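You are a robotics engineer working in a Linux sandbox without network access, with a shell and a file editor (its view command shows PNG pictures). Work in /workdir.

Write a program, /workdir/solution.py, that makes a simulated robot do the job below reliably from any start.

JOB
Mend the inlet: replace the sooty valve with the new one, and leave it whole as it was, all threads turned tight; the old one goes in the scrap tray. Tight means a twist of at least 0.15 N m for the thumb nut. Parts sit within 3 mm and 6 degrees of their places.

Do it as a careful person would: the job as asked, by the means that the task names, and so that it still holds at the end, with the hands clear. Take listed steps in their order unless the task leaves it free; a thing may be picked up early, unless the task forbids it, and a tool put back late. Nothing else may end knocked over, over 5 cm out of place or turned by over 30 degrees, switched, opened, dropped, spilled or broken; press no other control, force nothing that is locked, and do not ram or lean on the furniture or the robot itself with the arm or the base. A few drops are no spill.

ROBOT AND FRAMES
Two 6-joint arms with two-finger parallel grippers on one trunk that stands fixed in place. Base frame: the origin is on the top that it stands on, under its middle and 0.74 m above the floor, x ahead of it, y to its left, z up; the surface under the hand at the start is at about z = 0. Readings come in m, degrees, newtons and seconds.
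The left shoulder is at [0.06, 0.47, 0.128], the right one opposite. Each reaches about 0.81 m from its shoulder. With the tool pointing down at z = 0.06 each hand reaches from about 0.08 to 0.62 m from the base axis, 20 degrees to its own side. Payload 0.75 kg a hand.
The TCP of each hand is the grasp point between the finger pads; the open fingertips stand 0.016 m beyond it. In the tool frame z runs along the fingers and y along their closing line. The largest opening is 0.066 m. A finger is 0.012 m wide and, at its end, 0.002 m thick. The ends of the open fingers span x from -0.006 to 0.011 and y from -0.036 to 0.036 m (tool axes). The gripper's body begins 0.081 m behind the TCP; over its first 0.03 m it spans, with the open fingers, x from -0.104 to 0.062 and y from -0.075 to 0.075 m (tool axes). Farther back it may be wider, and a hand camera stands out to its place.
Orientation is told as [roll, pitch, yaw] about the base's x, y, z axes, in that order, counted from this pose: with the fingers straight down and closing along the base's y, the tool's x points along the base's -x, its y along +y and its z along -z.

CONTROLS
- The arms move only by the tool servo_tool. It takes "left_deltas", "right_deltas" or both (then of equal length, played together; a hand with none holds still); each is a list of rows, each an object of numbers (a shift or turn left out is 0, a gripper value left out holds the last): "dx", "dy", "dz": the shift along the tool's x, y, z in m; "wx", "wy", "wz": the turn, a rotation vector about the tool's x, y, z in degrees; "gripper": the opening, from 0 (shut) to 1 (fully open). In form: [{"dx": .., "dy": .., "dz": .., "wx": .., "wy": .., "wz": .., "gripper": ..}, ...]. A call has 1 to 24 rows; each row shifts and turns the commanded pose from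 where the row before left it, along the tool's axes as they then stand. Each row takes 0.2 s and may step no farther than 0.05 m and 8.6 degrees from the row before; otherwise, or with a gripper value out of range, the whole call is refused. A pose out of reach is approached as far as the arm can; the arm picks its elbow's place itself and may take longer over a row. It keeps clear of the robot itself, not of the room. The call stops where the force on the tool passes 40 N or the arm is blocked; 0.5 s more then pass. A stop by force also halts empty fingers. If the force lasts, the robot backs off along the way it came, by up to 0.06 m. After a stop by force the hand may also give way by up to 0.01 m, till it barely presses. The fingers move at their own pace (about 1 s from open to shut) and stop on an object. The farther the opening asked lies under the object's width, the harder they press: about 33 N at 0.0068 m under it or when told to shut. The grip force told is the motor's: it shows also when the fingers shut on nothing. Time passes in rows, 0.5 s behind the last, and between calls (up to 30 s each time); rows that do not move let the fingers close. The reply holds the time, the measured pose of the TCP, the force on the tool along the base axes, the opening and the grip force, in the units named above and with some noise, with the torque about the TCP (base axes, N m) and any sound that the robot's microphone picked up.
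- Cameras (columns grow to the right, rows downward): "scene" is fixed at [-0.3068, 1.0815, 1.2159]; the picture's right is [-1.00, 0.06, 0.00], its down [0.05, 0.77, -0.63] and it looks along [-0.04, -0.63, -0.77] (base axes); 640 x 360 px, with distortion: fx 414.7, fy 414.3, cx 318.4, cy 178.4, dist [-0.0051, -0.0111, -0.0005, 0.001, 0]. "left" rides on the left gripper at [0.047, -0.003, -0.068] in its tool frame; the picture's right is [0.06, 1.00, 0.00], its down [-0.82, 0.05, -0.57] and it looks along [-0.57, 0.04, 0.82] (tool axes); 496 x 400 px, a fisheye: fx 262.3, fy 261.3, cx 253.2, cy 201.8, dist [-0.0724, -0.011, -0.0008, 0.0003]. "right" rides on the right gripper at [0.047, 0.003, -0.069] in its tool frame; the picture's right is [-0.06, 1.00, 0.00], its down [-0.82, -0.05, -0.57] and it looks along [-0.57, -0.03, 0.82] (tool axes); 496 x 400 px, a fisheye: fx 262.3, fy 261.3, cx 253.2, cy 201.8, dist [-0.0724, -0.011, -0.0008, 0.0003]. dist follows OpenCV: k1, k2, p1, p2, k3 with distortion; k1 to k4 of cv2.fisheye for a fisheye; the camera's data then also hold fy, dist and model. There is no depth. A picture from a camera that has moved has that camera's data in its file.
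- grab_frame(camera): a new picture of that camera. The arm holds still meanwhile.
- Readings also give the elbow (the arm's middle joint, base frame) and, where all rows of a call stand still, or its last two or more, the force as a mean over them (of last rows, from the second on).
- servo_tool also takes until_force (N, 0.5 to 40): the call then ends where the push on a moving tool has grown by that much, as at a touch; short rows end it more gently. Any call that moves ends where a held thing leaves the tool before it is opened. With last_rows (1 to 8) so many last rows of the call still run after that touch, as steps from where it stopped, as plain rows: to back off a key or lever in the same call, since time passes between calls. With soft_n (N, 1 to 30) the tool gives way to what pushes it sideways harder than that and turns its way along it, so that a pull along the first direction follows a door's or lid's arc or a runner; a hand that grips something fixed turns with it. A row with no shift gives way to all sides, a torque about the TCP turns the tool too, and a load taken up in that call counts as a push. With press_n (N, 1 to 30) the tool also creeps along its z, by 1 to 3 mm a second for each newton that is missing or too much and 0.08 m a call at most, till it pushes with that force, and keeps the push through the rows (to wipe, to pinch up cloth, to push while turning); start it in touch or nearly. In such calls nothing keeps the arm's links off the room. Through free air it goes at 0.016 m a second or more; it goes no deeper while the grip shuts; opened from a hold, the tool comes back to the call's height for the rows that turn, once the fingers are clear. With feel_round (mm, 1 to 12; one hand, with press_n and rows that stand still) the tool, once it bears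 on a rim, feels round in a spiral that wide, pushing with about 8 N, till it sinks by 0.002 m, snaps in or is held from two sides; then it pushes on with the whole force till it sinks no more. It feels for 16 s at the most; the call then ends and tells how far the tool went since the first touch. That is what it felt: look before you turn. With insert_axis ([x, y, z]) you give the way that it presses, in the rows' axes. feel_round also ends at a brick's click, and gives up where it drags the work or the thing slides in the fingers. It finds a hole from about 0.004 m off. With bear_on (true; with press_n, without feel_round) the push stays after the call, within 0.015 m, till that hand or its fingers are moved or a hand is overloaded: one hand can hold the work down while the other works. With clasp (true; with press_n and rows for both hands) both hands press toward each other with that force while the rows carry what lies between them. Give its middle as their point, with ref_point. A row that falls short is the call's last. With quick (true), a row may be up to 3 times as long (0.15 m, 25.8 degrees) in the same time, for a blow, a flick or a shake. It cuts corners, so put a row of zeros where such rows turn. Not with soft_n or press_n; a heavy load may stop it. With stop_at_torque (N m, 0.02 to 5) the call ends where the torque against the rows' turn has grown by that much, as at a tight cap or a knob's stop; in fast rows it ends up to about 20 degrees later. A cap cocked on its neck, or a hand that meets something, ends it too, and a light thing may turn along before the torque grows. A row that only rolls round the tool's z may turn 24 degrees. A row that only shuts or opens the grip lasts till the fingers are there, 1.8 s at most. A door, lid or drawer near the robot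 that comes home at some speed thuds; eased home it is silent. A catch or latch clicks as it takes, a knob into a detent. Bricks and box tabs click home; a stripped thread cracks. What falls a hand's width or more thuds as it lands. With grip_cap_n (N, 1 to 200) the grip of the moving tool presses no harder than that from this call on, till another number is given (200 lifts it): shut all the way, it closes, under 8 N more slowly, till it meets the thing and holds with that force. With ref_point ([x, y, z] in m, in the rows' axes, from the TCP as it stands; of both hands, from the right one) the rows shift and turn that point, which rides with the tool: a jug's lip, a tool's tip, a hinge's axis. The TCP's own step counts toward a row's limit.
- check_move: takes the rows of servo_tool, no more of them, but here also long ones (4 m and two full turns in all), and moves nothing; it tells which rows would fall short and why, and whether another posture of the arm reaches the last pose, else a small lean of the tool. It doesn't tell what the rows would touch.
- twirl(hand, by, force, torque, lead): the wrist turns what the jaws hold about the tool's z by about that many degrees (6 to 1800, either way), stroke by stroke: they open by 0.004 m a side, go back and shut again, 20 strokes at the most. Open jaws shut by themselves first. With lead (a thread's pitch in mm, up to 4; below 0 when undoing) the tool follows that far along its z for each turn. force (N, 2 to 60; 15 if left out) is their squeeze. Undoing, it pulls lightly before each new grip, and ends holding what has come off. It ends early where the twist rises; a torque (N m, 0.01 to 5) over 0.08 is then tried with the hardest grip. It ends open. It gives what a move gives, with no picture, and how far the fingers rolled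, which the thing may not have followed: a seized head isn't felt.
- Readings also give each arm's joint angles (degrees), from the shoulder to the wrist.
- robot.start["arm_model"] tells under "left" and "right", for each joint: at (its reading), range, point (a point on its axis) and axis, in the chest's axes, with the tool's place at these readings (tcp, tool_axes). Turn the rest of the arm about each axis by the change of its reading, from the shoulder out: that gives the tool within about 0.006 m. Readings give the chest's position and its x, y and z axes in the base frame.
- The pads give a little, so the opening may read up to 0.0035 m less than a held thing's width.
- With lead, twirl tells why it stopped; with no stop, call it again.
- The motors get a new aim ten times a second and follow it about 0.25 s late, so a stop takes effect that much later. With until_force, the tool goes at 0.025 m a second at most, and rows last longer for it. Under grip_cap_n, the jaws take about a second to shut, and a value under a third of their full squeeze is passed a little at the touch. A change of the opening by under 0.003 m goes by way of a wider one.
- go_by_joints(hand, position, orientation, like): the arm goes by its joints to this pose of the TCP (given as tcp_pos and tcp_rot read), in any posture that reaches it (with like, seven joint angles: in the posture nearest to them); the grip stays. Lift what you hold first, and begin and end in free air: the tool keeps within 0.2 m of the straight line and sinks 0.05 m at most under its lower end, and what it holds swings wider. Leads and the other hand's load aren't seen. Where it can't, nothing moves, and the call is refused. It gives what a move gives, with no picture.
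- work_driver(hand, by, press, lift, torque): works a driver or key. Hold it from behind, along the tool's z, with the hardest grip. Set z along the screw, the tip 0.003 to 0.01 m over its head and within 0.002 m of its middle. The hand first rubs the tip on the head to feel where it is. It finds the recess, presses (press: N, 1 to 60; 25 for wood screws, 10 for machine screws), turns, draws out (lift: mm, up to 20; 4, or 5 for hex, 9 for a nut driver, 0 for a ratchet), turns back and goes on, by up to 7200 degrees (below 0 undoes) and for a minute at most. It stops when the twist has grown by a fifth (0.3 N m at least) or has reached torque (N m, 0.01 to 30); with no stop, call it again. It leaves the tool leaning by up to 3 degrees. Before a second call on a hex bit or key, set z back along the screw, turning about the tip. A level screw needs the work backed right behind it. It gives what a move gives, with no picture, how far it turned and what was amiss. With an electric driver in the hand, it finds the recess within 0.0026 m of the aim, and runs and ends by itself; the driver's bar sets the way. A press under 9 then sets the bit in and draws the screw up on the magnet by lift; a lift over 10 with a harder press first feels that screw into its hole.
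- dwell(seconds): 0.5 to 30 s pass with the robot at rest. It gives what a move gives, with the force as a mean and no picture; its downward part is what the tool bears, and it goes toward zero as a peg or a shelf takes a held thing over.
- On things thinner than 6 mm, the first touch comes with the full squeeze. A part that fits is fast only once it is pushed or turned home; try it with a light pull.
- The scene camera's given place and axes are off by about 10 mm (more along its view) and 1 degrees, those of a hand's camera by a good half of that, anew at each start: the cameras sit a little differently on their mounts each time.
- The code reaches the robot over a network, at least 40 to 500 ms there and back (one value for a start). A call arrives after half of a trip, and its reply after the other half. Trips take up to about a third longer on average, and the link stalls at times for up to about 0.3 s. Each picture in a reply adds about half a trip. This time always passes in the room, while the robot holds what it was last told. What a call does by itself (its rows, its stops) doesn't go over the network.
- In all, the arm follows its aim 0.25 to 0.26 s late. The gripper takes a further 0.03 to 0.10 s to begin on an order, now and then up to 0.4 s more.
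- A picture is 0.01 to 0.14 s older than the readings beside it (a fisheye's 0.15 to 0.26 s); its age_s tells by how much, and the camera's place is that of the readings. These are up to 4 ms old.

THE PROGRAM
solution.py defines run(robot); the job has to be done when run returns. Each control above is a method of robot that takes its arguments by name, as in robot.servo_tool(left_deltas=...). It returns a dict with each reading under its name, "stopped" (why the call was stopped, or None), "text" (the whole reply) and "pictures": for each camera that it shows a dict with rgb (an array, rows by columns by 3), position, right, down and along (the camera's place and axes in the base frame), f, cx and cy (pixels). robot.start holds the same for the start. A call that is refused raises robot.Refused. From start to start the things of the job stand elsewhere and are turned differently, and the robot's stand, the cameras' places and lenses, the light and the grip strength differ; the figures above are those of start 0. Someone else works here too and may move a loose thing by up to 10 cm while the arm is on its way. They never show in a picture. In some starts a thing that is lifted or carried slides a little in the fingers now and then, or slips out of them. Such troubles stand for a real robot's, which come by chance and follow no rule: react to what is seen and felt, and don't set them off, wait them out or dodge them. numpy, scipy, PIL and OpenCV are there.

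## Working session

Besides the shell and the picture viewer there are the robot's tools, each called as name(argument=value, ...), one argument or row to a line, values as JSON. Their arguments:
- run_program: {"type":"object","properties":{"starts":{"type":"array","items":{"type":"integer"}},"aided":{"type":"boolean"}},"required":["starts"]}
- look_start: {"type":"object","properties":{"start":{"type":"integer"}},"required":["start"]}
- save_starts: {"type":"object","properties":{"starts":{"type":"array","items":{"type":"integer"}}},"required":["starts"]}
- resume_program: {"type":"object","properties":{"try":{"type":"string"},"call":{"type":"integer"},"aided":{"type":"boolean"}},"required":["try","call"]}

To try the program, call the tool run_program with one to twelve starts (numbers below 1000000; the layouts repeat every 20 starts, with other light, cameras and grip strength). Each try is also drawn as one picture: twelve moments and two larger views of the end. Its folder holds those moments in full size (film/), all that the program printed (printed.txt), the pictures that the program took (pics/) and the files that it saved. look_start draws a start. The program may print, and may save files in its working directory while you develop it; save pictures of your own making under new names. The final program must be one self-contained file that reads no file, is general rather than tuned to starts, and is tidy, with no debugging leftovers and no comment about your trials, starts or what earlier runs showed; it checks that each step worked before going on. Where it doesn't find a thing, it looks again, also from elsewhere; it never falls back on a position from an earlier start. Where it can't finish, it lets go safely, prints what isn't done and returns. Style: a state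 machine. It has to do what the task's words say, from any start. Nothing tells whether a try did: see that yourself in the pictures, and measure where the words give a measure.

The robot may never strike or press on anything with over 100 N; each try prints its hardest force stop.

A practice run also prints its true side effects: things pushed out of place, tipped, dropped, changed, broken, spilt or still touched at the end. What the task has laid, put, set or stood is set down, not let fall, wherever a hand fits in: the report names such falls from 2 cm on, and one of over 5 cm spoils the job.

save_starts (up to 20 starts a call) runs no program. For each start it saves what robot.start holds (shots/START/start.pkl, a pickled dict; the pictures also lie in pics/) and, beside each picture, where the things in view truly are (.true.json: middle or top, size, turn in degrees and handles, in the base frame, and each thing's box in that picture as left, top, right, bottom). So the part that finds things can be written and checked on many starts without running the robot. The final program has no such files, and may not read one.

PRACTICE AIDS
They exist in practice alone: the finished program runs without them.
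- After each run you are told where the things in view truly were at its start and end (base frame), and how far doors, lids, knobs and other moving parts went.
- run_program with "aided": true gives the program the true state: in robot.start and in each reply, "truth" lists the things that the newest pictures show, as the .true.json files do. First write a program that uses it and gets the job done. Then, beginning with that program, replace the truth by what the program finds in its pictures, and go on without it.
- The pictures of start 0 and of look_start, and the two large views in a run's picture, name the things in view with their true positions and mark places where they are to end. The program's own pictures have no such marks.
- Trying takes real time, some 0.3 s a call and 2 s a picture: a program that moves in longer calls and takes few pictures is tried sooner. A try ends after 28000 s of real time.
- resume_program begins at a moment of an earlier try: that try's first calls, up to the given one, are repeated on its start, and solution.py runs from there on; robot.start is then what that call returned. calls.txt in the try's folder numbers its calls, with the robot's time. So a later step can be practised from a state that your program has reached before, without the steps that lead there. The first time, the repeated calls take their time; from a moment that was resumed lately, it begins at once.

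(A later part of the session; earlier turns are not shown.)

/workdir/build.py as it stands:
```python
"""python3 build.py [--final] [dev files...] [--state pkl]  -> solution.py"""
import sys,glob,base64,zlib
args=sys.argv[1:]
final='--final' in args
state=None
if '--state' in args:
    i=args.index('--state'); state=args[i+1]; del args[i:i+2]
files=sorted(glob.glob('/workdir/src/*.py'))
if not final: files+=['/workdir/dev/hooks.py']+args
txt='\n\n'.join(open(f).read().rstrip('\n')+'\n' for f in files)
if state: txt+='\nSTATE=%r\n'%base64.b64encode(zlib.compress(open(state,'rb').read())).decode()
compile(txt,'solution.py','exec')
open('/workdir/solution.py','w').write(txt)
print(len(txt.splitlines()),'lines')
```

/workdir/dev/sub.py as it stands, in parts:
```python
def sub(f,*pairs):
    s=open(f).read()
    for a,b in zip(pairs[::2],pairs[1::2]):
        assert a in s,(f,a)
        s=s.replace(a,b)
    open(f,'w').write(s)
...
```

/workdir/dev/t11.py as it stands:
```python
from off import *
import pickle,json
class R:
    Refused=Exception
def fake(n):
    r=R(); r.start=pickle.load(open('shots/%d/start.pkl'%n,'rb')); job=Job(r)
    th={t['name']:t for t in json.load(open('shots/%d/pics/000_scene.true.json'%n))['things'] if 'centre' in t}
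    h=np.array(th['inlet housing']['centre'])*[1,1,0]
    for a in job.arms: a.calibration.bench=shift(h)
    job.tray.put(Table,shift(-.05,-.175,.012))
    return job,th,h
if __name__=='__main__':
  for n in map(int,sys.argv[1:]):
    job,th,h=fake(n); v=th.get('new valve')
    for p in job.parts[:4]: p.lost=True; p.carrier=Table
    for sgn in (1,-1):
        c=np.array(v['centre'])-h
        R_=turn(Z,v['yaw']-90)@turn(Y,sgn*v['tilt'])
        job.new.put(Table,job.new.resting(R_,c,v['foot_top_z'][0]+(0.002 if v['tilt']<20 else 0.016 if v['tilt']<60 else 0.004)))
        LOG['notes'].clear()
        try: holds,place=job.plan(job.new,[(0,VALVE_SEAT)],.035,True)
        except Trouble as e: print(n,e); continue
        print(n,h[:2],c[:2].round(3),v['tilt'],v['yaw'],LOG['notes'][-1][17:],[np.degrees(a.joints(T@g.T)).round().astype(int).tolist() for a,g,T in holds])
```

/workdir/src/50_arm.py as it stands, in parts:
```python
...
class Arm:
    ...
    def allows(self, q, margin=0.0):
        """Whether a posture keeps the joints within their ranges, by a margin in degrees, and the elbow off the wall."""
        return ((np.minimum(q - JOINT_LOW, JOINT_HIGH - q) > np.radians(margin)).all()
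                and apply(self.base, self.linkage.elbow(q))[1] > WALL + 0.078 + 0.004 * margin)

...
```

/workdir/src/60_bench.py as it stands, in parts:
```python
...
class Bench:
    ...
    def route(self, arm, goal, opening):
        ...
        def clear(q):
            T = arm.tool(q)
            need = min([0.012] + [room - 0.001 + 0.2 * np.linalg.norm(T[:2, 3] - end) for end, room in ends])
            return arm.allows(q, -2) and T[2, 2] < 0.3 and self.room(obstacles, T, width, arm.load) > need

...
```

```bash
cd /workdir && cat src/75_nuts.py src/80_job.py dev/hooks.py
```

```text
# ------------------------------------------------------------------ turning the nuts

SWING = 150             # the wrist rolls from this many degrees on one side to as many on the other
STROKE = SWING / 180 * 0.001
TIGHT = 0.27            # N m, well over the 0.15 asked for


class Fitter(Hands):
    """Turning a nut that stands on a stud, stroke by stroke."""

    def height(self, nut):
        return nut.offset[2, 3] - NUT_SEATS[0][2, 3]

    def gauge(self, arm, nut):
        """Measures how high a nut stands on its stud."""
        fit = self.fit_part(arm, self.look(arm), nut, nut.place, spread((0.0004, 0.0004, 0.003), 0.5), 8)
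        if fit.good < 20 or fit.share < 0.45:
            nut.lose()
            raise Trouble("a thumb nut is not seen on its stud")
        nut.offset = raised(nut.offset, (fit.place - nut.place)[2, 3])
        note('gauge', round(1000 * self.height(nut), 1))

    def on_stud(self, arm, nut, grasp):
        """The nut's pose on its stud, turned like the hand."""
        like = arm.pose @ inverse(grasp.T)
        return shift(nut.place[:3, 3]) @ aligning(like[:3, 2], Z) @ pose(like[:3, :3])

    def regrip(self, arm, nut, grasp, roll, gauge, force=30):
        """Lets go of the nut, rolls the wrist back and grips it anew."""
        arm.grip(0.03)
        if not arm.roll(roll):
            raise Trouble(f"the {arm.name} hand cannot turn freely")
        self.housing.unsettle(0.0003)
        if gauge:
            self.gauge(arm, nut)
        arm.settle(self.on_stud(arm, nut, grasp) @ grasp.T, 0.0012)
        arm.grip(0, force)
        note('grip', arm.width, mm(gap(arm.pose, self.on_stud(arm, nut, grasp) @ grasp.T))[:3], arm.twist)
        if abs(arm.width - grasp.width + 0.001) > 0.004:
            raise Trouble("the fingers missed a thumb nut")

    def comes_off(self, arm, nut, grasp):
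        """Pulls lightly at the gripped nut: takes it if it comes, and eases off if it holds."""
        before, place = arm.pose, self.on_stud(arm, nut, grasp)
        self.move(arm, arm.line(raised(before, 0.005), 0.003), touching=True)
        self.housing.unsettle(0.001)
        note('pull', mm(gap(arm.pose, before))[:3], arm.width, arm.twist)
        if (arm.pose - before)[2, 3] < 0.0025:
            arm.servo(arm.rows_to(arm.joints(before)))
            return False
        nut.put(arm, arm.pose @ inverse(before) @ place)
        self.hold(arm, nut, grasp)
        return True

    def take_off(self, nut):
        [(arm, grasp, _)], place = self.approach(nut, self.parking(nut), 0.02)
        for stroke in range(16):
            self.regrip(arm, nut, grasp, SWING, gauge=stroke % 3 == 0)
            arm.roll(-SWING)
            nut.offset = raised(nut.offset, STROKE)
            if (self.height(nut) > THREAD + STROKE / 2 or stroke > 8) and self.comes_off(arm, nut, grasp):
                self.lift(arm, 0.015)
                return self.set_down(arm, place)
        raise Trouble("a thumb nut does not come off")

    def turn_on(self, arm, nut):
        """One stroke clockwise, bearing down lightly; False if the nut came to a stop."""
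        for to in (0, SWING):
            if not arm.roll(to, 8, stop_at_torque=0.12):
                return False
            nut.offset = raised(nut.offset, -STROKE / 2)
        return arm.twist < 0.12

    def put_on(self, nut):
        """Puts a nut on a free stud and gives it a first turn."""
        arm, place = self.fetch(nut, [(0, self.housing.pose @ seat) for seat in self.seats(nut)], 0.018, seating=True)
        seat = min(self.seats(nut), key=lambda seat: distance(self.housing.pose @ seat, place)[0])
        seat = nut.nearest_twin(seat, inverse(self.housing.pose) @ place)
        if nut.grasp.use == UNDOING:
            seat = min((seat @ turn(Z, yaw) for yaw in range(0, 360, 5)),
                       key=lambda T: abs(np.degrees(arm.joints(self.tool_for(nut, self.housing.pose @ T))[5]) + SWING))
        self.put_over_studs(arm, seat)
        true_in_hand = np.linalg.norm(nut.offset[:2, 3]) < 0.0025 and angle(nut.offset[:3, 2], -Z) < 4
        nut.put(self.housing, self.housing.pose @ raised(seat, nut.place[2, 3] - seat[2, 3]))
        arm.load = None
        note('true', true_in_hand, self.height(nut))
        if true_in_hand:
            self.turn_on(arm, nut)
        self.withdraw(arm, 0.03)

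    def wring(self, arm):
        """Turns a seated nut on, a little at a time, till the twist is enough."""
        for _ in range(12):
            arm.roll(np.degrees(arm.aim[5]) + 3)
            note('wring', np.degrees([arm.aim[5], arm.q[5]]).round(1), arm.twist, arm.width)
            if arm.twist >= TIGHT or arm.aim[5] > JOINT_HIGH[5]:
                break
        return arm.twist >= TIGHT

    def run_down(self, nut):
        """Turns a nut down its stud and tight."""
        [(arm, grasp, _)], _ = self.approach(nut, [(0, nut.place)], 0)
        stops = 0
        for stroke in range(14):
            self.regrip(arm, nut, grasp, -SWING + 17 * stops, gauge=stroke % 3 == 0 or stops, force=30 + 5 * stops)
            self.move(arm, arm.line(raised(arm.pose, -0.002), 0.003), touching=True)
            if self.turn_on(arm, nut):
                continue
            stops += 1
            if self.height(nut) < 0.002 and self.wring(arm):
                arm.roll(np.degrees(arm.q[5]))
                self.withdraw(arm, 0.03)
                self.housing.unsettle(0.001)
                self.gauge(arm, nut)
                return self.height(nut) < 0.0015
            if stops == 4:
                break
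        self.withdraw(arm, 0.03)
        return False
# ------------------------------------------------------------------ the job

class Job(Fitter):
    """The state machine: each state is a method that gives the name of the next."""

    def __init__(self, robot):
        super().__init__(robot)
        self.robot, self.surveyed = robot, False
        self.tight, self.troubles, self.errands, self.looked = [], [], [], []

    def run(self, state="find_bench"):
        while state != "end":
            try:
                state = getattr(self, state)()
            except Awkward as awkward:
                self.errands.append(awkward.args)
                state = "rearrange" if len(self.errands) < 12 else "give_up"
            except (Trouble, self.robot.Refused) as trouble:
                print(f"{state}: {trouble}")
                note('TROUBLE', trouble)
                self.troubles.append(state)
                state = "give_up" if self.troubles.count(state) > 5 or len(self.troubles) > 15 else "recover"

    def find_bench(self):
        """Finds the housing roughly, in the first pictures or from farther viewpoints."""
        pictures = self.robot.start["pictures"]
        for arm in self.arms:
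            arm.measure_mount(View(pictures[arm.name]))
        views = [(View(pictures[arm.name], arm.gains), arm.camera) for arm in self.arms]
        for x in (0.22, 0.36, None):
            score, bench = max((find_plate(*seen, (0.1, 0.5), (-0.25, 0.25), range(-30, 31, 10)) for seen in views),
                               key=lambda found: found[0])
            if score > 0.45:
                break
            if x is None:
                print("Nothing is done: the housing is not to be seen.")
                return "end"
            for arm in self.arms:
                arm.follow(arm.line(downward((x, 0.14 * arm.side, 0.34))))
            views = [(arm.picture(), arm.camera) for arm in self.arms]
        for arm in self.arms:
            arm.calibration.bench = bench
        return "survey"

    def survey(self):
        """Each arm looks at the housing from two sides, which shows how the arm is bent."""
        for arm in self.arms[::-1]:
            self.take_turn(arm)
            self.travel(arm, self.reachable(arm, self.housing.pose @ downward((0.01, 0.06 * arm.side, 0.24))))
            self.find_housing(arm, first=not self.surveyed)
            self.travel(arm, self.reachable(arm, self.housing.pose @ downward((0, 0.06 * arm.side, 0.2), -70 * arm.side)))
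            self.look(arm)
        self.surveyed = True
        return "choose"

    def choose(self):
        """The step that the state of the parts calls for."""
        if any(part.lost for part in self.parts):
            return "search"
        if self.seated(self.old):
            if any(map(self.seated, self.nuts)):
                return "unscrew"
            return "lift_manifold" if self.seated(self.manifold) else "scrap_old"
        steps = [("scrap_old", self.in_tray(self.old.middle)), ("fit_valve", self.seated(self.new)),
                 ("fit_manifold", self.seated(self.manifold)),
                 ("tighten", all(nut in self.tight for nut in self.nuts if self.seated(nut))),
                 ("start_nut", all(map(self.seated, self.nuts)))]
        return next((step for step, done in steps if not done), "inspect")

    def search(self):
        """Looks for a lost part from one more place: near where it was, closely at what resembles it, then all over."""
        part = next(part for part in self.parts if part.lost)
        if part.leads is None:
            last = part.middle * (1, 1, 0)
            spots = sorted((np.array([x, y, 0]) for x in (0.07, -0.16) for y in (-0.36, -0.18, 0, 0.18, 0.36)),
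                           key=lambda spot: np.linalg.norm(spot - last))
            part.leads, self.looked = [(spot, 0.23) for spot in [last, last] + 2 * spots], []
        if not part.leads:
            print(f"search: the {part.name} is nowhere to be seen")
            return "give_up"
        spot, height = part.leads.pop(0)
        before = [T for seen, was, T in self.looked if np.linalg.norm(seen - spot) < 0.03 and was == height]
        for arm, goal in self.vantages(spot, height):
            if all(distance(goal, T)[1] > 80 for T in before):
                self.looked.append((spot, height, goal))
                self.take_turn(arm)
                self.travel(arm, goal, FULL_OPENING)
                view = self.look(arm)
                if not (self.find_on_housing(arm, view, part) or self.locate(arm, view, part)):
                    known = [seen for seen, was, *_ in self.looked + part.leads if was < 0.2]
                    hints = [p for p in view.hints if sum(np.linalg.norm(p - seen) < 0.04 for seen in known) < 2]
                    part.leads[:0] = [(p, 0.12) for p in hints[:2]]
                note('found', part.name, not part.lost, mm(six(part.place)))
                break
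        return "choose"

    def rearrange(self):
        """Lays a part that cannot be taken where it is wanted in a better place first."""
        part = self.errands[-1][0]
        if self.seated(part):
            raise Trouble(f"no hand reaches the {part.name}")
        place = self.stepping_stone(*self.errands[-1])
        if place is None:
            self.sweep(part)
        else:
            self.set_down(*self.fetch(part, [(0, place)], 0.02))
        return "choose"

    def unscrew(self):
        self.take_off(next(filter(self.seated, self.nuts)))
        return "choose"

    def lift_manifold(self):
        self.set_down(*self.fetch(self.manifold, self.parking(self.manifold), 0.02))
        return "choose"

    def scrap_old(self):
        places = [(0.2 * k + yaw % 180 / 60, self.tray.place @ self.old.resting(turn(Z, yaw) @ R, (0, 0), TRAY_FLOOR))
                  for k, R in enumerate(self.old.lying) for yaw in (0, 180)]
        arm, place = self.fetch(self.old, places, 0.04)
        in_tray, aside = inverse(self.tray.place) @ place, 0.03 * self.tool_for(self.old, place)[:3, 0] * (1, 1, 0)
        if not any(self.locate(arm, self.hover(arm, shift(aside) @ place, height), self.tray) for height in (0.045, 0.1)):
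            self.tray.lose()
            raise Trouble("the scrap tray is not where it was")
        self.set_down(arm, self.tray.place @ in_tray)
        return "choose"

    def fit_valve(self):
        self.seat_flange(self.new, VALVE_SEAT)
        return "choose"

    def fit_manifold(self):
        self.seat_flange(self.manifold, MANIFOLD_SEAT)
        return "choose"

    def start_nut(self):
        self.put_on(next(nut for nut in self.nuts if not self.seated(nut)))
        return "choose"

    def tighten(self):
        nut = next(nut for nut in self.nuts if self.seated(nut) and nut not in self.tight)
        if self.run_down(nut):
            self.tight.append(nut)
            return "choose"
        if self.height(nut) > 0.002:
            self.take_off(nut)
        raise Trouble("a thumb nut did not come tight")

    def inspect(self):
        """Sees that the old valve still lies in the tray, and takes the hands away."""
        arm = self.arms[int(self.tray.middle[1] < self.arms[0].base[1, 3])]
        self.take_turn(arm)
        self.travel(arm, self.reachable(arm, downward((*self.tray.middle[:2], 0.2))), FULL_OPENING)
        view = self.look(arm)
        for part in (self.tray, self.old):
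            if not self.locate(arm, view, part):
                part.lose()
        if self.choose() != "inspect":
            raise Trouble("the sooty valve is not seen in the tray")
        self.travel(arm, self.home(arm))
        print("Done: the new valve is in, both nuts are tight and the sooty valve lies in the scrap tray.")
        return "end"

    def recover(self):
        """Frees both hands, and looks the housing over anew."""
        self.setbacks.update(self.attempt)
        self.attempt = []
        for arm in sorted(self.arms, key=lambda arm: arm.load is not None):
            self.free_hand(arm)
            self.travel(arm, self.home(arm))
        return "survey"

    def free_hand(self, arm):
        part = arm.load
        if part:
            arm.grip(0, 35)
            if arm.width > max(part.grasp.width / 2, 0.002):
                self.move(arm, arm.line(self.reachable(arm, raised(arm.pose, 0.03)), 0.006))
                self.measure_hold(arm, self.look(arm))
                return self.put_away(arm)
            part.lose()
        if distance(arm.pose, self.home(arm))[0] > 0.05:
            self.withdraw(arm, arm.width + 0.01 if arm.squeeze > 3 else arm.width)
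        arm.load = None

    def give_up(self):
        """Lowers what is held till it rests, lets go and tells what is left."""
        for arm in self.arms:
            try:
                if arm.load:
                    self.touch_down(arm, arm.pose, arm.pose[2, 3])
                    self.release(arm, Table, arm.load.place)
                self.free_hand(arm)
                self.travel(arm, self.home(arm))
            except (Trouble, self.robot.Refused) as trouble:
                print(f"give_up: {trouble}")
        left = [("the sooty valve is not in the scrap tray", self.in_tray(self.old.middle) and not self.old.lost),
                ("the new valve is not fitted", self.seated(self.new)),
                ("the manifold is not on its seat", self.seated(self.manifold)),
                ("the nuts have not both been tightened", len(self.tight) == len(self.nuts))]
        print("Not finished:", "; ".join(text for text, done in left if not done) or "the last check failed")
        return "end"


def run(robot):
    Job(robot).run()
import pickle, traceback, time, base64, zlib
np.set_printoptions(linewidth=200, suppress=True, precision=4)
LOG = dict(calls=[], learn=[], fits=[], notes=[], moves=[])
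STATE = None
def mm(x): return np.r_[x[:3]*1e3, np.degrees(x[3:])].round(1) + 0
def note(*a):
    LOG['notes'].append('%d ' % Spy.n + ' '.join(' '.join(str(x) for x in a).split()).replace('[ ', '[').replace(' ]', ']'))
class Spy:
    n = 0
    def __init__(s, robot): s.r = robot; s.start = robot.start; s.Refused = robot.Refused
    def __getattr__(s, name):
        f = getattr(s.r, name)
        def call(**k):
            Spy.n += 1
            o = f(**k)
            c = {a: b for a, b in o.items() if a != 'pictures'}
            if 'pictures' in o: c['pictures'] = {h: {a: b for a, b in p.items() if a != 'rgb'} for h, p in o['pictures'].items()}
            LOG['calls'].append((Spy.n, name, k, c))
            return o
        return call
_pic = Arm.picture
def picture(s):
    v = _pic(s); v.id = (Spy.n, s.name); v.q = s.q.copy(); v.width = s.width; return v
Arm.picture = picture
_learn = Belief.learn
def learn(s, function, fit, floor):
    pred = function(s.x)
    _learn(s, function, fit, floor)
    LOG['learn'].append(dict(n=Spy.n, what=function.__name__, id=getattr(fit.view, 'id', None), q=getattr(fit.view, 'q', None), T=fit.T, info=fit.info, pull=fit.pull, pred=pred, post=function(s.x), x=s.x.copy(), good=fit.good, sought=fit.sought))
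Belief.learn = learn
_fit = Fit.__init__
def fit_init(s, view, lines, prior, *a, **k):
    _fit(s, view, lines, prior, *a, **k); s.view = view
    LOG['fits'].append(dict(id=getattr(view, 'id', None), prior=prior, T=s.T, good=s.good, sought=s.sought, score=s.score, px=view.pixels(apply(s.T, s.points)).astype(np.float32), misses=s.misses.astype(np.float32),
                            all=np.vstack([np.zeros((0, 2))]+[view.pixels(apply(s.T, l[0])) for l in lines(inverse(s.T)[:3, 3])]).astype(np.float32)))
Fit.__init__ = fit_init
_follow = Arm.follow
def follow(s, path, *a, **k):
    q0, t0 = s.q.copy(), s.pose
    r = _follow(s, path, *a, **k)
    LOG['moves'].append(dict(n=Spy.n, arm=s.name, q0=q0, goal=path[-1], q=s.q.copy(), miss=gap(s.pose, s.tool(path[-1])), way=gap(s.tool(path[-1]), t0), stopped=s.stopped, k=k))
    return r
Arm.follow = follow
def _wrap(name):
    f = getattr(Job, name)
    def g(s):
        note('==', name)
        robot = s.robot
        for a in s.arms + [s]: a.robot = None
        open('state_%03d.pkl' % Spy.n, 'wb').write(dumps((name, Spy.n, s)))
        for a in s.arms + [s]: a.robot = robot
        return f(s)
    setattr(Job, name, g)
import io
class _P(pickle.Pickler):
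    def persistent_id(s, o):
        return _NAMES.get(id(o))
class _U(pickle.Unpickler):
    def persistent_load(s, n): return eval(n)
_NAMES = {id(v): k for k, v in list(globals().items()) if isinstance(v, Shape) or (isinstance(v, type) and v.__module__ == Job.__module__) or k.endswith('_GRASPS')}
for _k in [k for k in _NAMES.values() if k.endswith('_GRASPS')]:
    for _i, _g in enumerate(globals()[_k]): _NAMES[id(_g)] = '%s[%d]' % (_k, _i)
def dumps(o):
    b = io.BytesIO(); _P(b).dump(o); return b.getvalue()
def loads(b): return _U(io.BytesIO(b)).load()
for _n in [n for n, f in vars(Job).items() if callable(f) and f.__code__.co_argcount == 1 and not n.startswith('_') and n != 'choose']: _wrap(_n)
_look = Bench.look
def look(s, arm, view=None, but=None):
    t0, h0, n = arm.pose, s.housing.pose, len(LOG['fits']); v = _look(s, arm, view, but)
    note('look', arm.name[0], ' '.join('%d/%d' % (f['good'], f['sought']) for f in LOG['fits'][n:]), 'corr', mm(gap(arm.pose, t0)), 'slid', mm(gap(s.housing.pose, h0))[[0, 1, 5]], 'at', (1000 * arm.pose[:3, 3]).round().astype(int)); return v
Bench.look = look
_fp = Bench.fit_part
def fit_part(s, arm, view, part, T, *a, **k):
    f = _fp(s, arm, view, part, T, *a, **k)
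    LOG['fits'][-1].update(part=part.name, gains=arm.gains, sound=f.sound)
    if f.sound or not (a[2:] or part.lost): note('  fit', part.name, '%d/%d' % (f.good, f.sought), 'moved', mm(gap(f.place, T)), 'tilt %.0f' % angle(f.place[:3, 2], Z))
    return f
Bench.fit_part = fit_part
_detour = Bench.detour
def detour(s, arm, goal, clear):
    t = time.process_time(); p = _detour(s, arm, goal, clear)
    note('detour', arm.name, p and len(p), 'top', p and round(max(arm.tool(q)[2, 3] for q in p), 2), np.degrees(arm.q).round(), np.degrees(arm.joints(goal)).round(), 'cpu %.1f' % (time.process_time() - t)); return p
Bench.detour = detour
_plan = Planner.plan
def plan(s, part, *a):
    t = time.process_time(); way = _plan(s, part, *a)
    if not way: note('plan', part.name, 'none at', mm(six(part.place)), 'cpu %.1f' % (time.process_time() - t)); return way
    holds, place = way
    note('plan', part.name, *['%s g%d %s' % (arm.name, part.grasps.index(g), (1000 * T[:3, 3]).round()) for arm, g, T in holds], 'to', (1000 * place[:3, 3]).round(), 'cpu %.1f' % (time.process_time() - t)); return way
Planner.plan = plan
def resume(robot):
    name, Spy.n, job = loads(zlib.decompress(base64.b64decode(STATE)))
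    for a in job.arms + [job]: a.robot = robot
    return job, name
def main(robot):
    if not STATE: return _run(robot)
    job, state = resume(robot)
    job.run(state)
_run = globals().get('run')
def run(robot):
    t = time.process_time()
    try: main(Spy(robot))
    except Exception: print(traceback.format_exc()[-1500:])
    pickle.dump(LOG, open('log.pkl', 'wb'))
    open('notes.txt', 'w').write('\n'.join(LOG['notes']) + '\n')
    print('calls', Spy.n, 'pics', sum(c[1] == 'grab_frame' for c in LOG['calls']), 'cpu %.0f' % (time.process_time() - t))
```

```bash
cd /workdir && cat dev/mock.py && cat dev/t15.py && cat dev/sub.py && cat dev/sum.sh
```

```text
"""kinematic mock: python3 dev/mock.py layouts N.. | drop PART seed count"""
from off import *
import off,pickle,json,time
from t11 import fake
class V: anchored=True; shows_load=True; hints=[]
WAY=[0]
def follow(s,path,touching=False,opening=None):
    for q in path:
        if s.load: WAY[0]+=np.linalg.norm((s.tool(q)-s.pose)[:3,3])
        s.q=np.array(q)
    s.aim=s.q.copy()
    if opening is not None: s.width=opening
    return True
def grip(s,o,f=0): s.width=o; s.squeeze=0; return True
def roll(s,to,*a,**k): s.q=np.r_[s.q[:5],np.radians(to)]; s.aim=s.q.copy(); return True
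Arm.follow,Arm.grip,Arm.roll=follow,grip,roll
Bench.look=lambda s,arm,view=None,but=None:V()
Bench.locate=lambda s,a,v,p:True
Bench.measure_play=lambda s,a,p:None
Bench.measure_hold=lambda s,a,v:True
class F: sound=True
def fp(s,a,v,p,T,*x): f=F(); f.place=T; return f
Bench.fit_part=fp
def foh(s,a,v,p): p.put(s.housing,p.place); return True
Bench.find_on_housing=foh
def close(s,arm,part,g): arm.width=g.width-.0005; s.hold(arm,part,g)
Hands.close=close
def td(s,arm,goal,b): arm.follow(arm.line(goal)); return True
Hands.touch_down=td
def take_off(s,nut):
    [(arm,g,_)],place=s.approach(nut,s.parking(nut),.02); arm.roll(-SWING)
    nut.put(arm,raised(s.on_stud(arm,nut,g),.0)); close(s,arm,nut,g); s.lift(arm,.027); s.set_down(arm,place)
def run_down(s,nut):
    [(arm,g,_)],_=s.approach(nut,[(0,nut.place)],0); nut.offset=raised(nut.offset,-s.height(nut)); s.withdraw(arm,.03); return True
Fitter.take_off,Fitter.run_down=take_off,run_down
Fitter.turn_on=lambda s,a,n:a.roll(SWING)
off.dumps=lambda o:b''
os.makedirs('/tmp/mock',exist_ok=True)
def layout(n,sgn=1):
    os.chdir('/workdir'); job,th,h=fake(n); os.chdir('/tmp/mock'); v=th['new valve']; c=np.array(v['centre'])-h
    job.new.put(Table,job.new.resting(turn(Z,v['yaw']-90)@turn(Y,sgn*v['tilt']),c,v['foot_top_z'][0]+(0.002 if v['tilt']<20 else 0.016 if v['tilt']<60 else 0.004)))
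    for a in job.arms: a.follow([a.joints(job.home(a))])
    return job
def go(job,stop=lambda s:False):
    out=[]; LOG['notes'].clear()
    while True:
        st=job.choose()
        if st=='inspect' or stop(st): return out
        WAY[0]=0; t=time.process_time()
        try:
            try: getattr(job,st)()
            except Awkward as e:
                job.errands.append(e.args); st='REARR'
                if len(job.errands)>6: raise Trouble('too many rearrangements')
                job.rearrange()
                for p in job.parts:
                    if p.lost: p.put(Table,raised(p.place,-min(c[2]-job.ground(c) for c in apply(p.place,p.shape.corners))))
        except Awkward: return out+['%s FAIL awkward'%st]
        except Trouble as e: return out+['%s FAIL %s'%(st,e)]
        if st!='tighten': out.append('%s %.2f'%(st[:9],WAY[0]))
if __name__=='__main__' and sys.argv[1]=='layouts':
    for n in map(int,sys.argv[2:]):
        job=layout(n,1 if n<100 else -1); t=time.process_time(); o=go(job)
        print(n,job.arms[0].base[:2,3].round(2),' '.join(x.split(' ',1)[1] for x in o),'|',' '.join(x.split(' to ')[1].split(' cpu')[0] for x in LOG['notes'] if ' plan ' in x and ' to ' in x)[:48].replace('.',''),'%.0fs'%(time.process_time()-t),flush=True)
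def stable(part,com):
    h=ConvexHull(part.shape.corners); eq=np.unique(h.equations.round(3),axis=0); out=[]
    # roll from random directions down to a local minimum of the centre's height
    rng=np.random.default_rng(0); P=part.shape.corners-com
    from scipy.optimize import minimize
    for _ in range(150):
        d=unit(rng.normal(size=3))
        for s in np.geomspace(.1,.002,400):
            c=unit(d+s*rng.normal(size=(12,3))); hh=(P@c.T).max(0)
            if hh.min()<(P@d).max(): d=c[hh.argmin()]
        for o in out:
            if angle(o[0],d)<6: o[1]+=1; break
        else: out.append([d,1])
    return sorted(out,key=lambda o:-o[1])
COM=dict(nut=(0,0,.0225),manifold=(-.008,0,.011),new=(0,0,0),old=(0,0,0))
def scenario(kind,rng,lies):
    n=int(rng.integers(20)); job=layout(n); H=job.housing
    for p in job.nuts+[job.manifold]:
        c,T=min(job.parking(p),key=lambda o:o[0]+rng.random()*.5); p.put(Table,T)
    if kind!='old': job.old.put(Table,job.tray.place@job.old.resting(np.eye(4),(0,0),TRAY_FLOOR))
    if kind in('nut','manifold'): job.new.put(H,VALVE_SEAT)
    if kind=='nut':
        job.manifold.put(H,MANIFOLD_SEAT)
        if rng.random()<.5: job.nuts[1].put(H,NUT_SEATS[rng.integers(2)]); job.tight.append(job.nuts[1])
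    part=job.nuts[0] if kind=='nut' else getattr(job,kind)
    w=np.array([l[1] for l in lies],float)
    while True:
        d=lies[rng.choice(len(lies),p=w/w.sum())][0]
        if kind=='nut': d=np.array([np.hypot(*d[:2]),0,d[2]])
        p=np.r_[rng.uniform(-.22,.14),rng.uniform(-.33,.33 if kind!='old' else .1),0]
        T=part.resting(turn(Z,rng.uniform(0,360))@aligning(d,-Z),p,job.ground(p)); part.put(Table,T)
        pts=apply(T,part.skin)
        if job.open_ground(p) and min(s.clearance(apply(b,pts)) for s,b in job.obstacles(job.arms[0],[part]))>-.0005 and not(kind=='old' and job.in_tray(p)): return n,job,part,p,d
if __name__=='__main__' and sys.argv[1]=='drop':
    kind=sys.argv[2]; job=layout(0); lies=stable(job.nuts[0] if kind=='nut' else getattr(job,kind),np.array(COM[kind]))
    if kind!='nut': print([(l[0].round(2).tolist(),l[1]) for l in lies])
    ok=hand=rear=0
    for seed in range(int(sys.argv[3]),int(sys.argv[4])):
        n,job,part,p,d=scenario(kind,np.random.default_rng(seed),lies); k=[0]
        want=dict(nut='start_nut',manifold='fit_manifold',new='fit_valve',old='scrap_old')[kind]
        o=go(job,lambda st:job.seated(part) or (kind=='old' and job.in_tray(part.middle)))
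        plans=[x for x in LOG['notes'] if ' plan ' in x]
        for x in LOG['notes']:
            if ' detour ' in x: print('   ',seed,x[:130])
        if 'FAIL' in o[-1]: print(seed,'L%d'%n,(p[:2]*1000).round(),'down',d.round(2),'z->',part.place[:3,2].round(1),o[-1][:70],flush=True)
        else: ok+=1; rear+=len(job.errands); hand+=any('left' in x and 'right' in x for x in plans)
    print(kind,'ok',ok,'handovers',hand,'rearrangements',rear)
import sys; a=sys.argv[:]; sys.argv=['x','none']
from mock import *
kind=a[1]; job=layout(0); lies=stable(job.nuts[0] if kind=='nut' else getattr(job,kind),np.array(COM[kind]))
_r=Bench.route
def route(s,arm,goal,op):
    p=_r(s,arm,goal,op)
    if not p:
        ob=s.obstacles(arm); w=max(arm.width,op or 0)
        print('  no way',arm.name,'load' if arm.load else '',np.degrees(arm.q).round(),'->',np.degrees(arm.joints(goal)).round(),(goal[:3,3]*1000).round(),'rooms',[round(1000*s.room(ob,T,w,arm.load),1) for T in (arm.pose,goal)],arm.allows(arm.joints(goal),-2))
    return p
Bench.route=route
_o=Planner.options
def options(s,part,holds,places,lift,picking=False):
    f=_o(s,part,holds,places,lift,picking); print('  options',len(holds),'->',len(f),[(k[0].name[0],part.grasps.index(k[1])) for k in f][:8] if picking else ''); return f
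Planner.options=options
_m=Planner.meeting
def meeting(s,part,g,a,t,b):
    c,T=_m(s,part,g,a,t,b); M.append(round(c,1)); return c,T
Planner.meeting=meeting
for seed in map(int,a[2:]):
    n,job,part,p,d=scenario(kind,np.random.default_rng(seed),lies); M=[]
    print(seed,go(job,lambda st:job.seated(part))[-1],M)
def sub(f,*pairs):
    s=open(f).read()
    for a,b in zip(pairs[::2],pairs[1::2]):
        assert a in s,(f,a)
        s=s.replace(a,b)
    open(f,'w').write(s)
def cut(f,a,b,new):
    s=open(f).read(); i=s.index(a); j=s.index(b,i) if b else len(s)
    open(f,'w').write(s[:i]+new+s[j:])
for d in /workdir/runs/$1*; do echo "#### $(basename $d)"; grep -E "${2:-==|TROUBLE}" $d/notes.txt | cut -c1-${3:-130} | sed 's/== //' | tr '\n' '|'; echo; done
```

```bash
cd /workdir && python3 - <<'E'
import sys; sys.path.insert(0,'dev')
from sub import *
sub('src/60_bench.py',"return arm.allows(q, -2) and T[2, 2] < 0.3 and self.room","return arm.allows(q, -2) and T[2, 2] < 0.3 and T[2, 3] < 0.4 and self.room")
E
python3 build.py && cd dev && (timeout 560 python3 mock.py layouts 0 1 2 3 4 5 6 7 8 9 > /tmp/m1.txt 2>&1 & timeout 560 python3 mock.py layouts 10 11 12 13 14 15 16 17 18 19 > /tmp/m2.txt 2>&1; wait; cat /tmp/m1.txt /tmp/m2.txt)
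```

```text
2056 lines
0 [-0.26  0.08] 0.42 0.26 0.47 0.39 0.41 0.49 0.41 0.29 | [-165 -160 0] [70 -160 12] [14 -330 0]  18s
1 [-0.21 -0.02] 0.41 0.26 0.47 0.36 0.49 0.45 0.43 0.29 | [0 330 0] [70 -160 12] [14 -330 0] [-50 25s
2 [-0.21  0.03] 0.33 0.42 0.48 0.36 0.48 0.50 0.36 0.44 | [70 -160 12] [70 -330 0] [84 330 0] [-5 23s
3 [-0.31 -0.02] 0.41 0.30 0.44 0.39 0.56 0.43 0.40 0.29 | [70 330 0] [70 -160 12] [-196 -240 0] [ 21s
4 [-0.31 -0.02] 0.37 0.30 0.32 0.39 0.49 0.35 0.40 0.29 | [-210 200 0] [70 -160 12] [-151 80 0] [ 20s
5 [-0.31  0.03] 0.41 0.34 0.32 0.39 0.43 0.35 0.43 0.37 | [0 330 0] [-165 -160 0] [84 -160 12] [- 15s
6 [-0.36 -0.02] 0.40 0.34 0.47 0.39 0.42 0.49 0.39 0.33 | [-210 240 0] [-165 -160 0] [14 330 0] [ 14s
7 [-0.21  0.03] 0.33 0.42 0.44 0.36 0.51 0.43 0.36 0.44 | [70 -160 12] [70 -330 0] [-151 280 0] [ 22s
8 [-0.31 -0.02] 0.37 0.30 0.48 0.39 0.54 0.46 0.40 0.29 | [-210 200 0] [70 -160 12] [84 330 0] [- 15s
9 [-0.26 -0.02] 0.41 0.30 0.44 0.40 0.45 0.43 0.43 0.29 | [0 330 0] [70 -160 12] [-151 280 0] [-5 13s
10 [-0.36 -0.02] 0.35 0.34 0.31 0.39 0.56 0.33 0.37 0.33 | [-210 160 0] [-165 -160 0] [-151 -40 0] 21s
11 [-0.26  0.03] 0.41 0.26 0.47 0.40 0.64 0.49 0.43 0.29 | [0 330 0] [70 -160 12] [14 -330 0] [-50 22s
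12 [-0.31  0.08] 0.38 0.30 0.47 0.39 0.66 0.48 0.37 0.29 | [-165 -120 0] [70 -160 12] [14 -330 0]  21s
13 [-0.31 -0.02] 0.41 0.30 0.44 0.39 0.71 0.43 0.43 0.29 | [0 330 0] [70 -160 12] [-196 -240 0] [- 21s
14 [-0.31  0.03] 0.44 0.26 0.47 0.39 0.45 0.49 0.37 0.36 | [-165 -160 0] [70 -160 12] [14 -330 0]  15s
15 [-0.26  0.03] 0.53 0.26 0.47 0.40 0.73 0.49 0.36 0.36 | [-165 -200 0] [70 -160 12] [14 -330 0]  23s
16 [-0.26 -0.02] 0.37 0.30 0.47 0.40 0.62 0.49 0.39 0.29 | [-165 240 0] [70 -160 12] [14 330 0] [- 22s
17 [-0.26  0.03] 0.41 0.26 0.47 0.40 0.43 0.49 0.43 0.29 | [0 330 0] [70 -160 12] [14 -330 0] [-50 14s
18 [-0.26 -0.02] 0.41 0.30 0.44 0.40 0.45 0.43 0.43 0.29 | [0 330 0] [70 -160 12] [-151 280 0] [-5 13s
19 [-0.26 -0.02] 0.41 0.30 0.47 0.40 0.58 0.49 0.40 0.29 | [70 330 0] [70 -160 12] [14 -330 0] [-5 20s
```

```bash
cd /workdir && python3 build.py && ls runs
```

```text
2056 lines
002_start0
003_start0
004_start0
005_start0
006_start0
006_start1
006_start2
007_start0
008_start0
009_start0
010_start0
011_start0
012_start1
012_start2
012_start3
013_start0
013_start1
013_start2
013_start3
013_start4
013_start5
015_start6
```

run_program(
  starts=[6],
  aided=true,
)

```text
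start 6: the program ran to its end; ended at 1051 s after 416 calls; force stops 0; side effects: none; picture: runs/016_start6/film.png
truly, at the start (base frame, m): new valve middle [0.246, 0.077, 0.029], turned 74.0 degrees; inlet manifold middle [0.345, 0.02, 0.13], turned -90.0 degrees; thumb nut middle [0.36, 0.058, 0.135], turned -90.0 degrees; thumb nut middle [0.36, -0.018, 0.135], turned -90.0 degrees; sooty valve middle [0.36, 0.02, 0.094], turned -90.0 degrees; scrap tray top [0.31, -0.155, 0.016], turned -90.0 degrees; inlet housing middle [0.36, 0.02, 0.07], turned -90.0 degrees; scrap tray middle [0.31, -0.155, 0.027], turned -90.0 degrees; reed valve board middle [0.36, 0.02, 0.021], turned -90.0 degrees; reed valve leaflet middle [0.608, -0.001, 0.133], turned -94.0 degrees
truly, at the end (base frame, m): new valve middle [0.361, 0.021, 0.094], turned 90.0 degrees; inlet manifold middle [0.346, 0.02, 0.13], turned -90.0 degrees; thumb nut middle [0.36, 0.058, 0.135], turned 119.0 degrees; thumb nut middle [0.36, -0.018, 0.135], turned 22.0 degrees; sooty valve middle [0.314, -0.15, 0.033], turned -90.0 degrees; scrap tray top [0.31, -0.155, 0.016], turned -90.0 degrees; scrap tray middle [0.31, -0.155, 0.027], turned -90.0 degrees; workshop manual middle [0.605, -0.38, 0.009], turned -84.0 degrees; mug middle [0.65, -0.55, 0.048], turned -130.0 degrees
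Done: the new valve is in, both nuts are tight and the sooty valve lies in the scrap tray.
calls 416 pics 66 cpu 60
```

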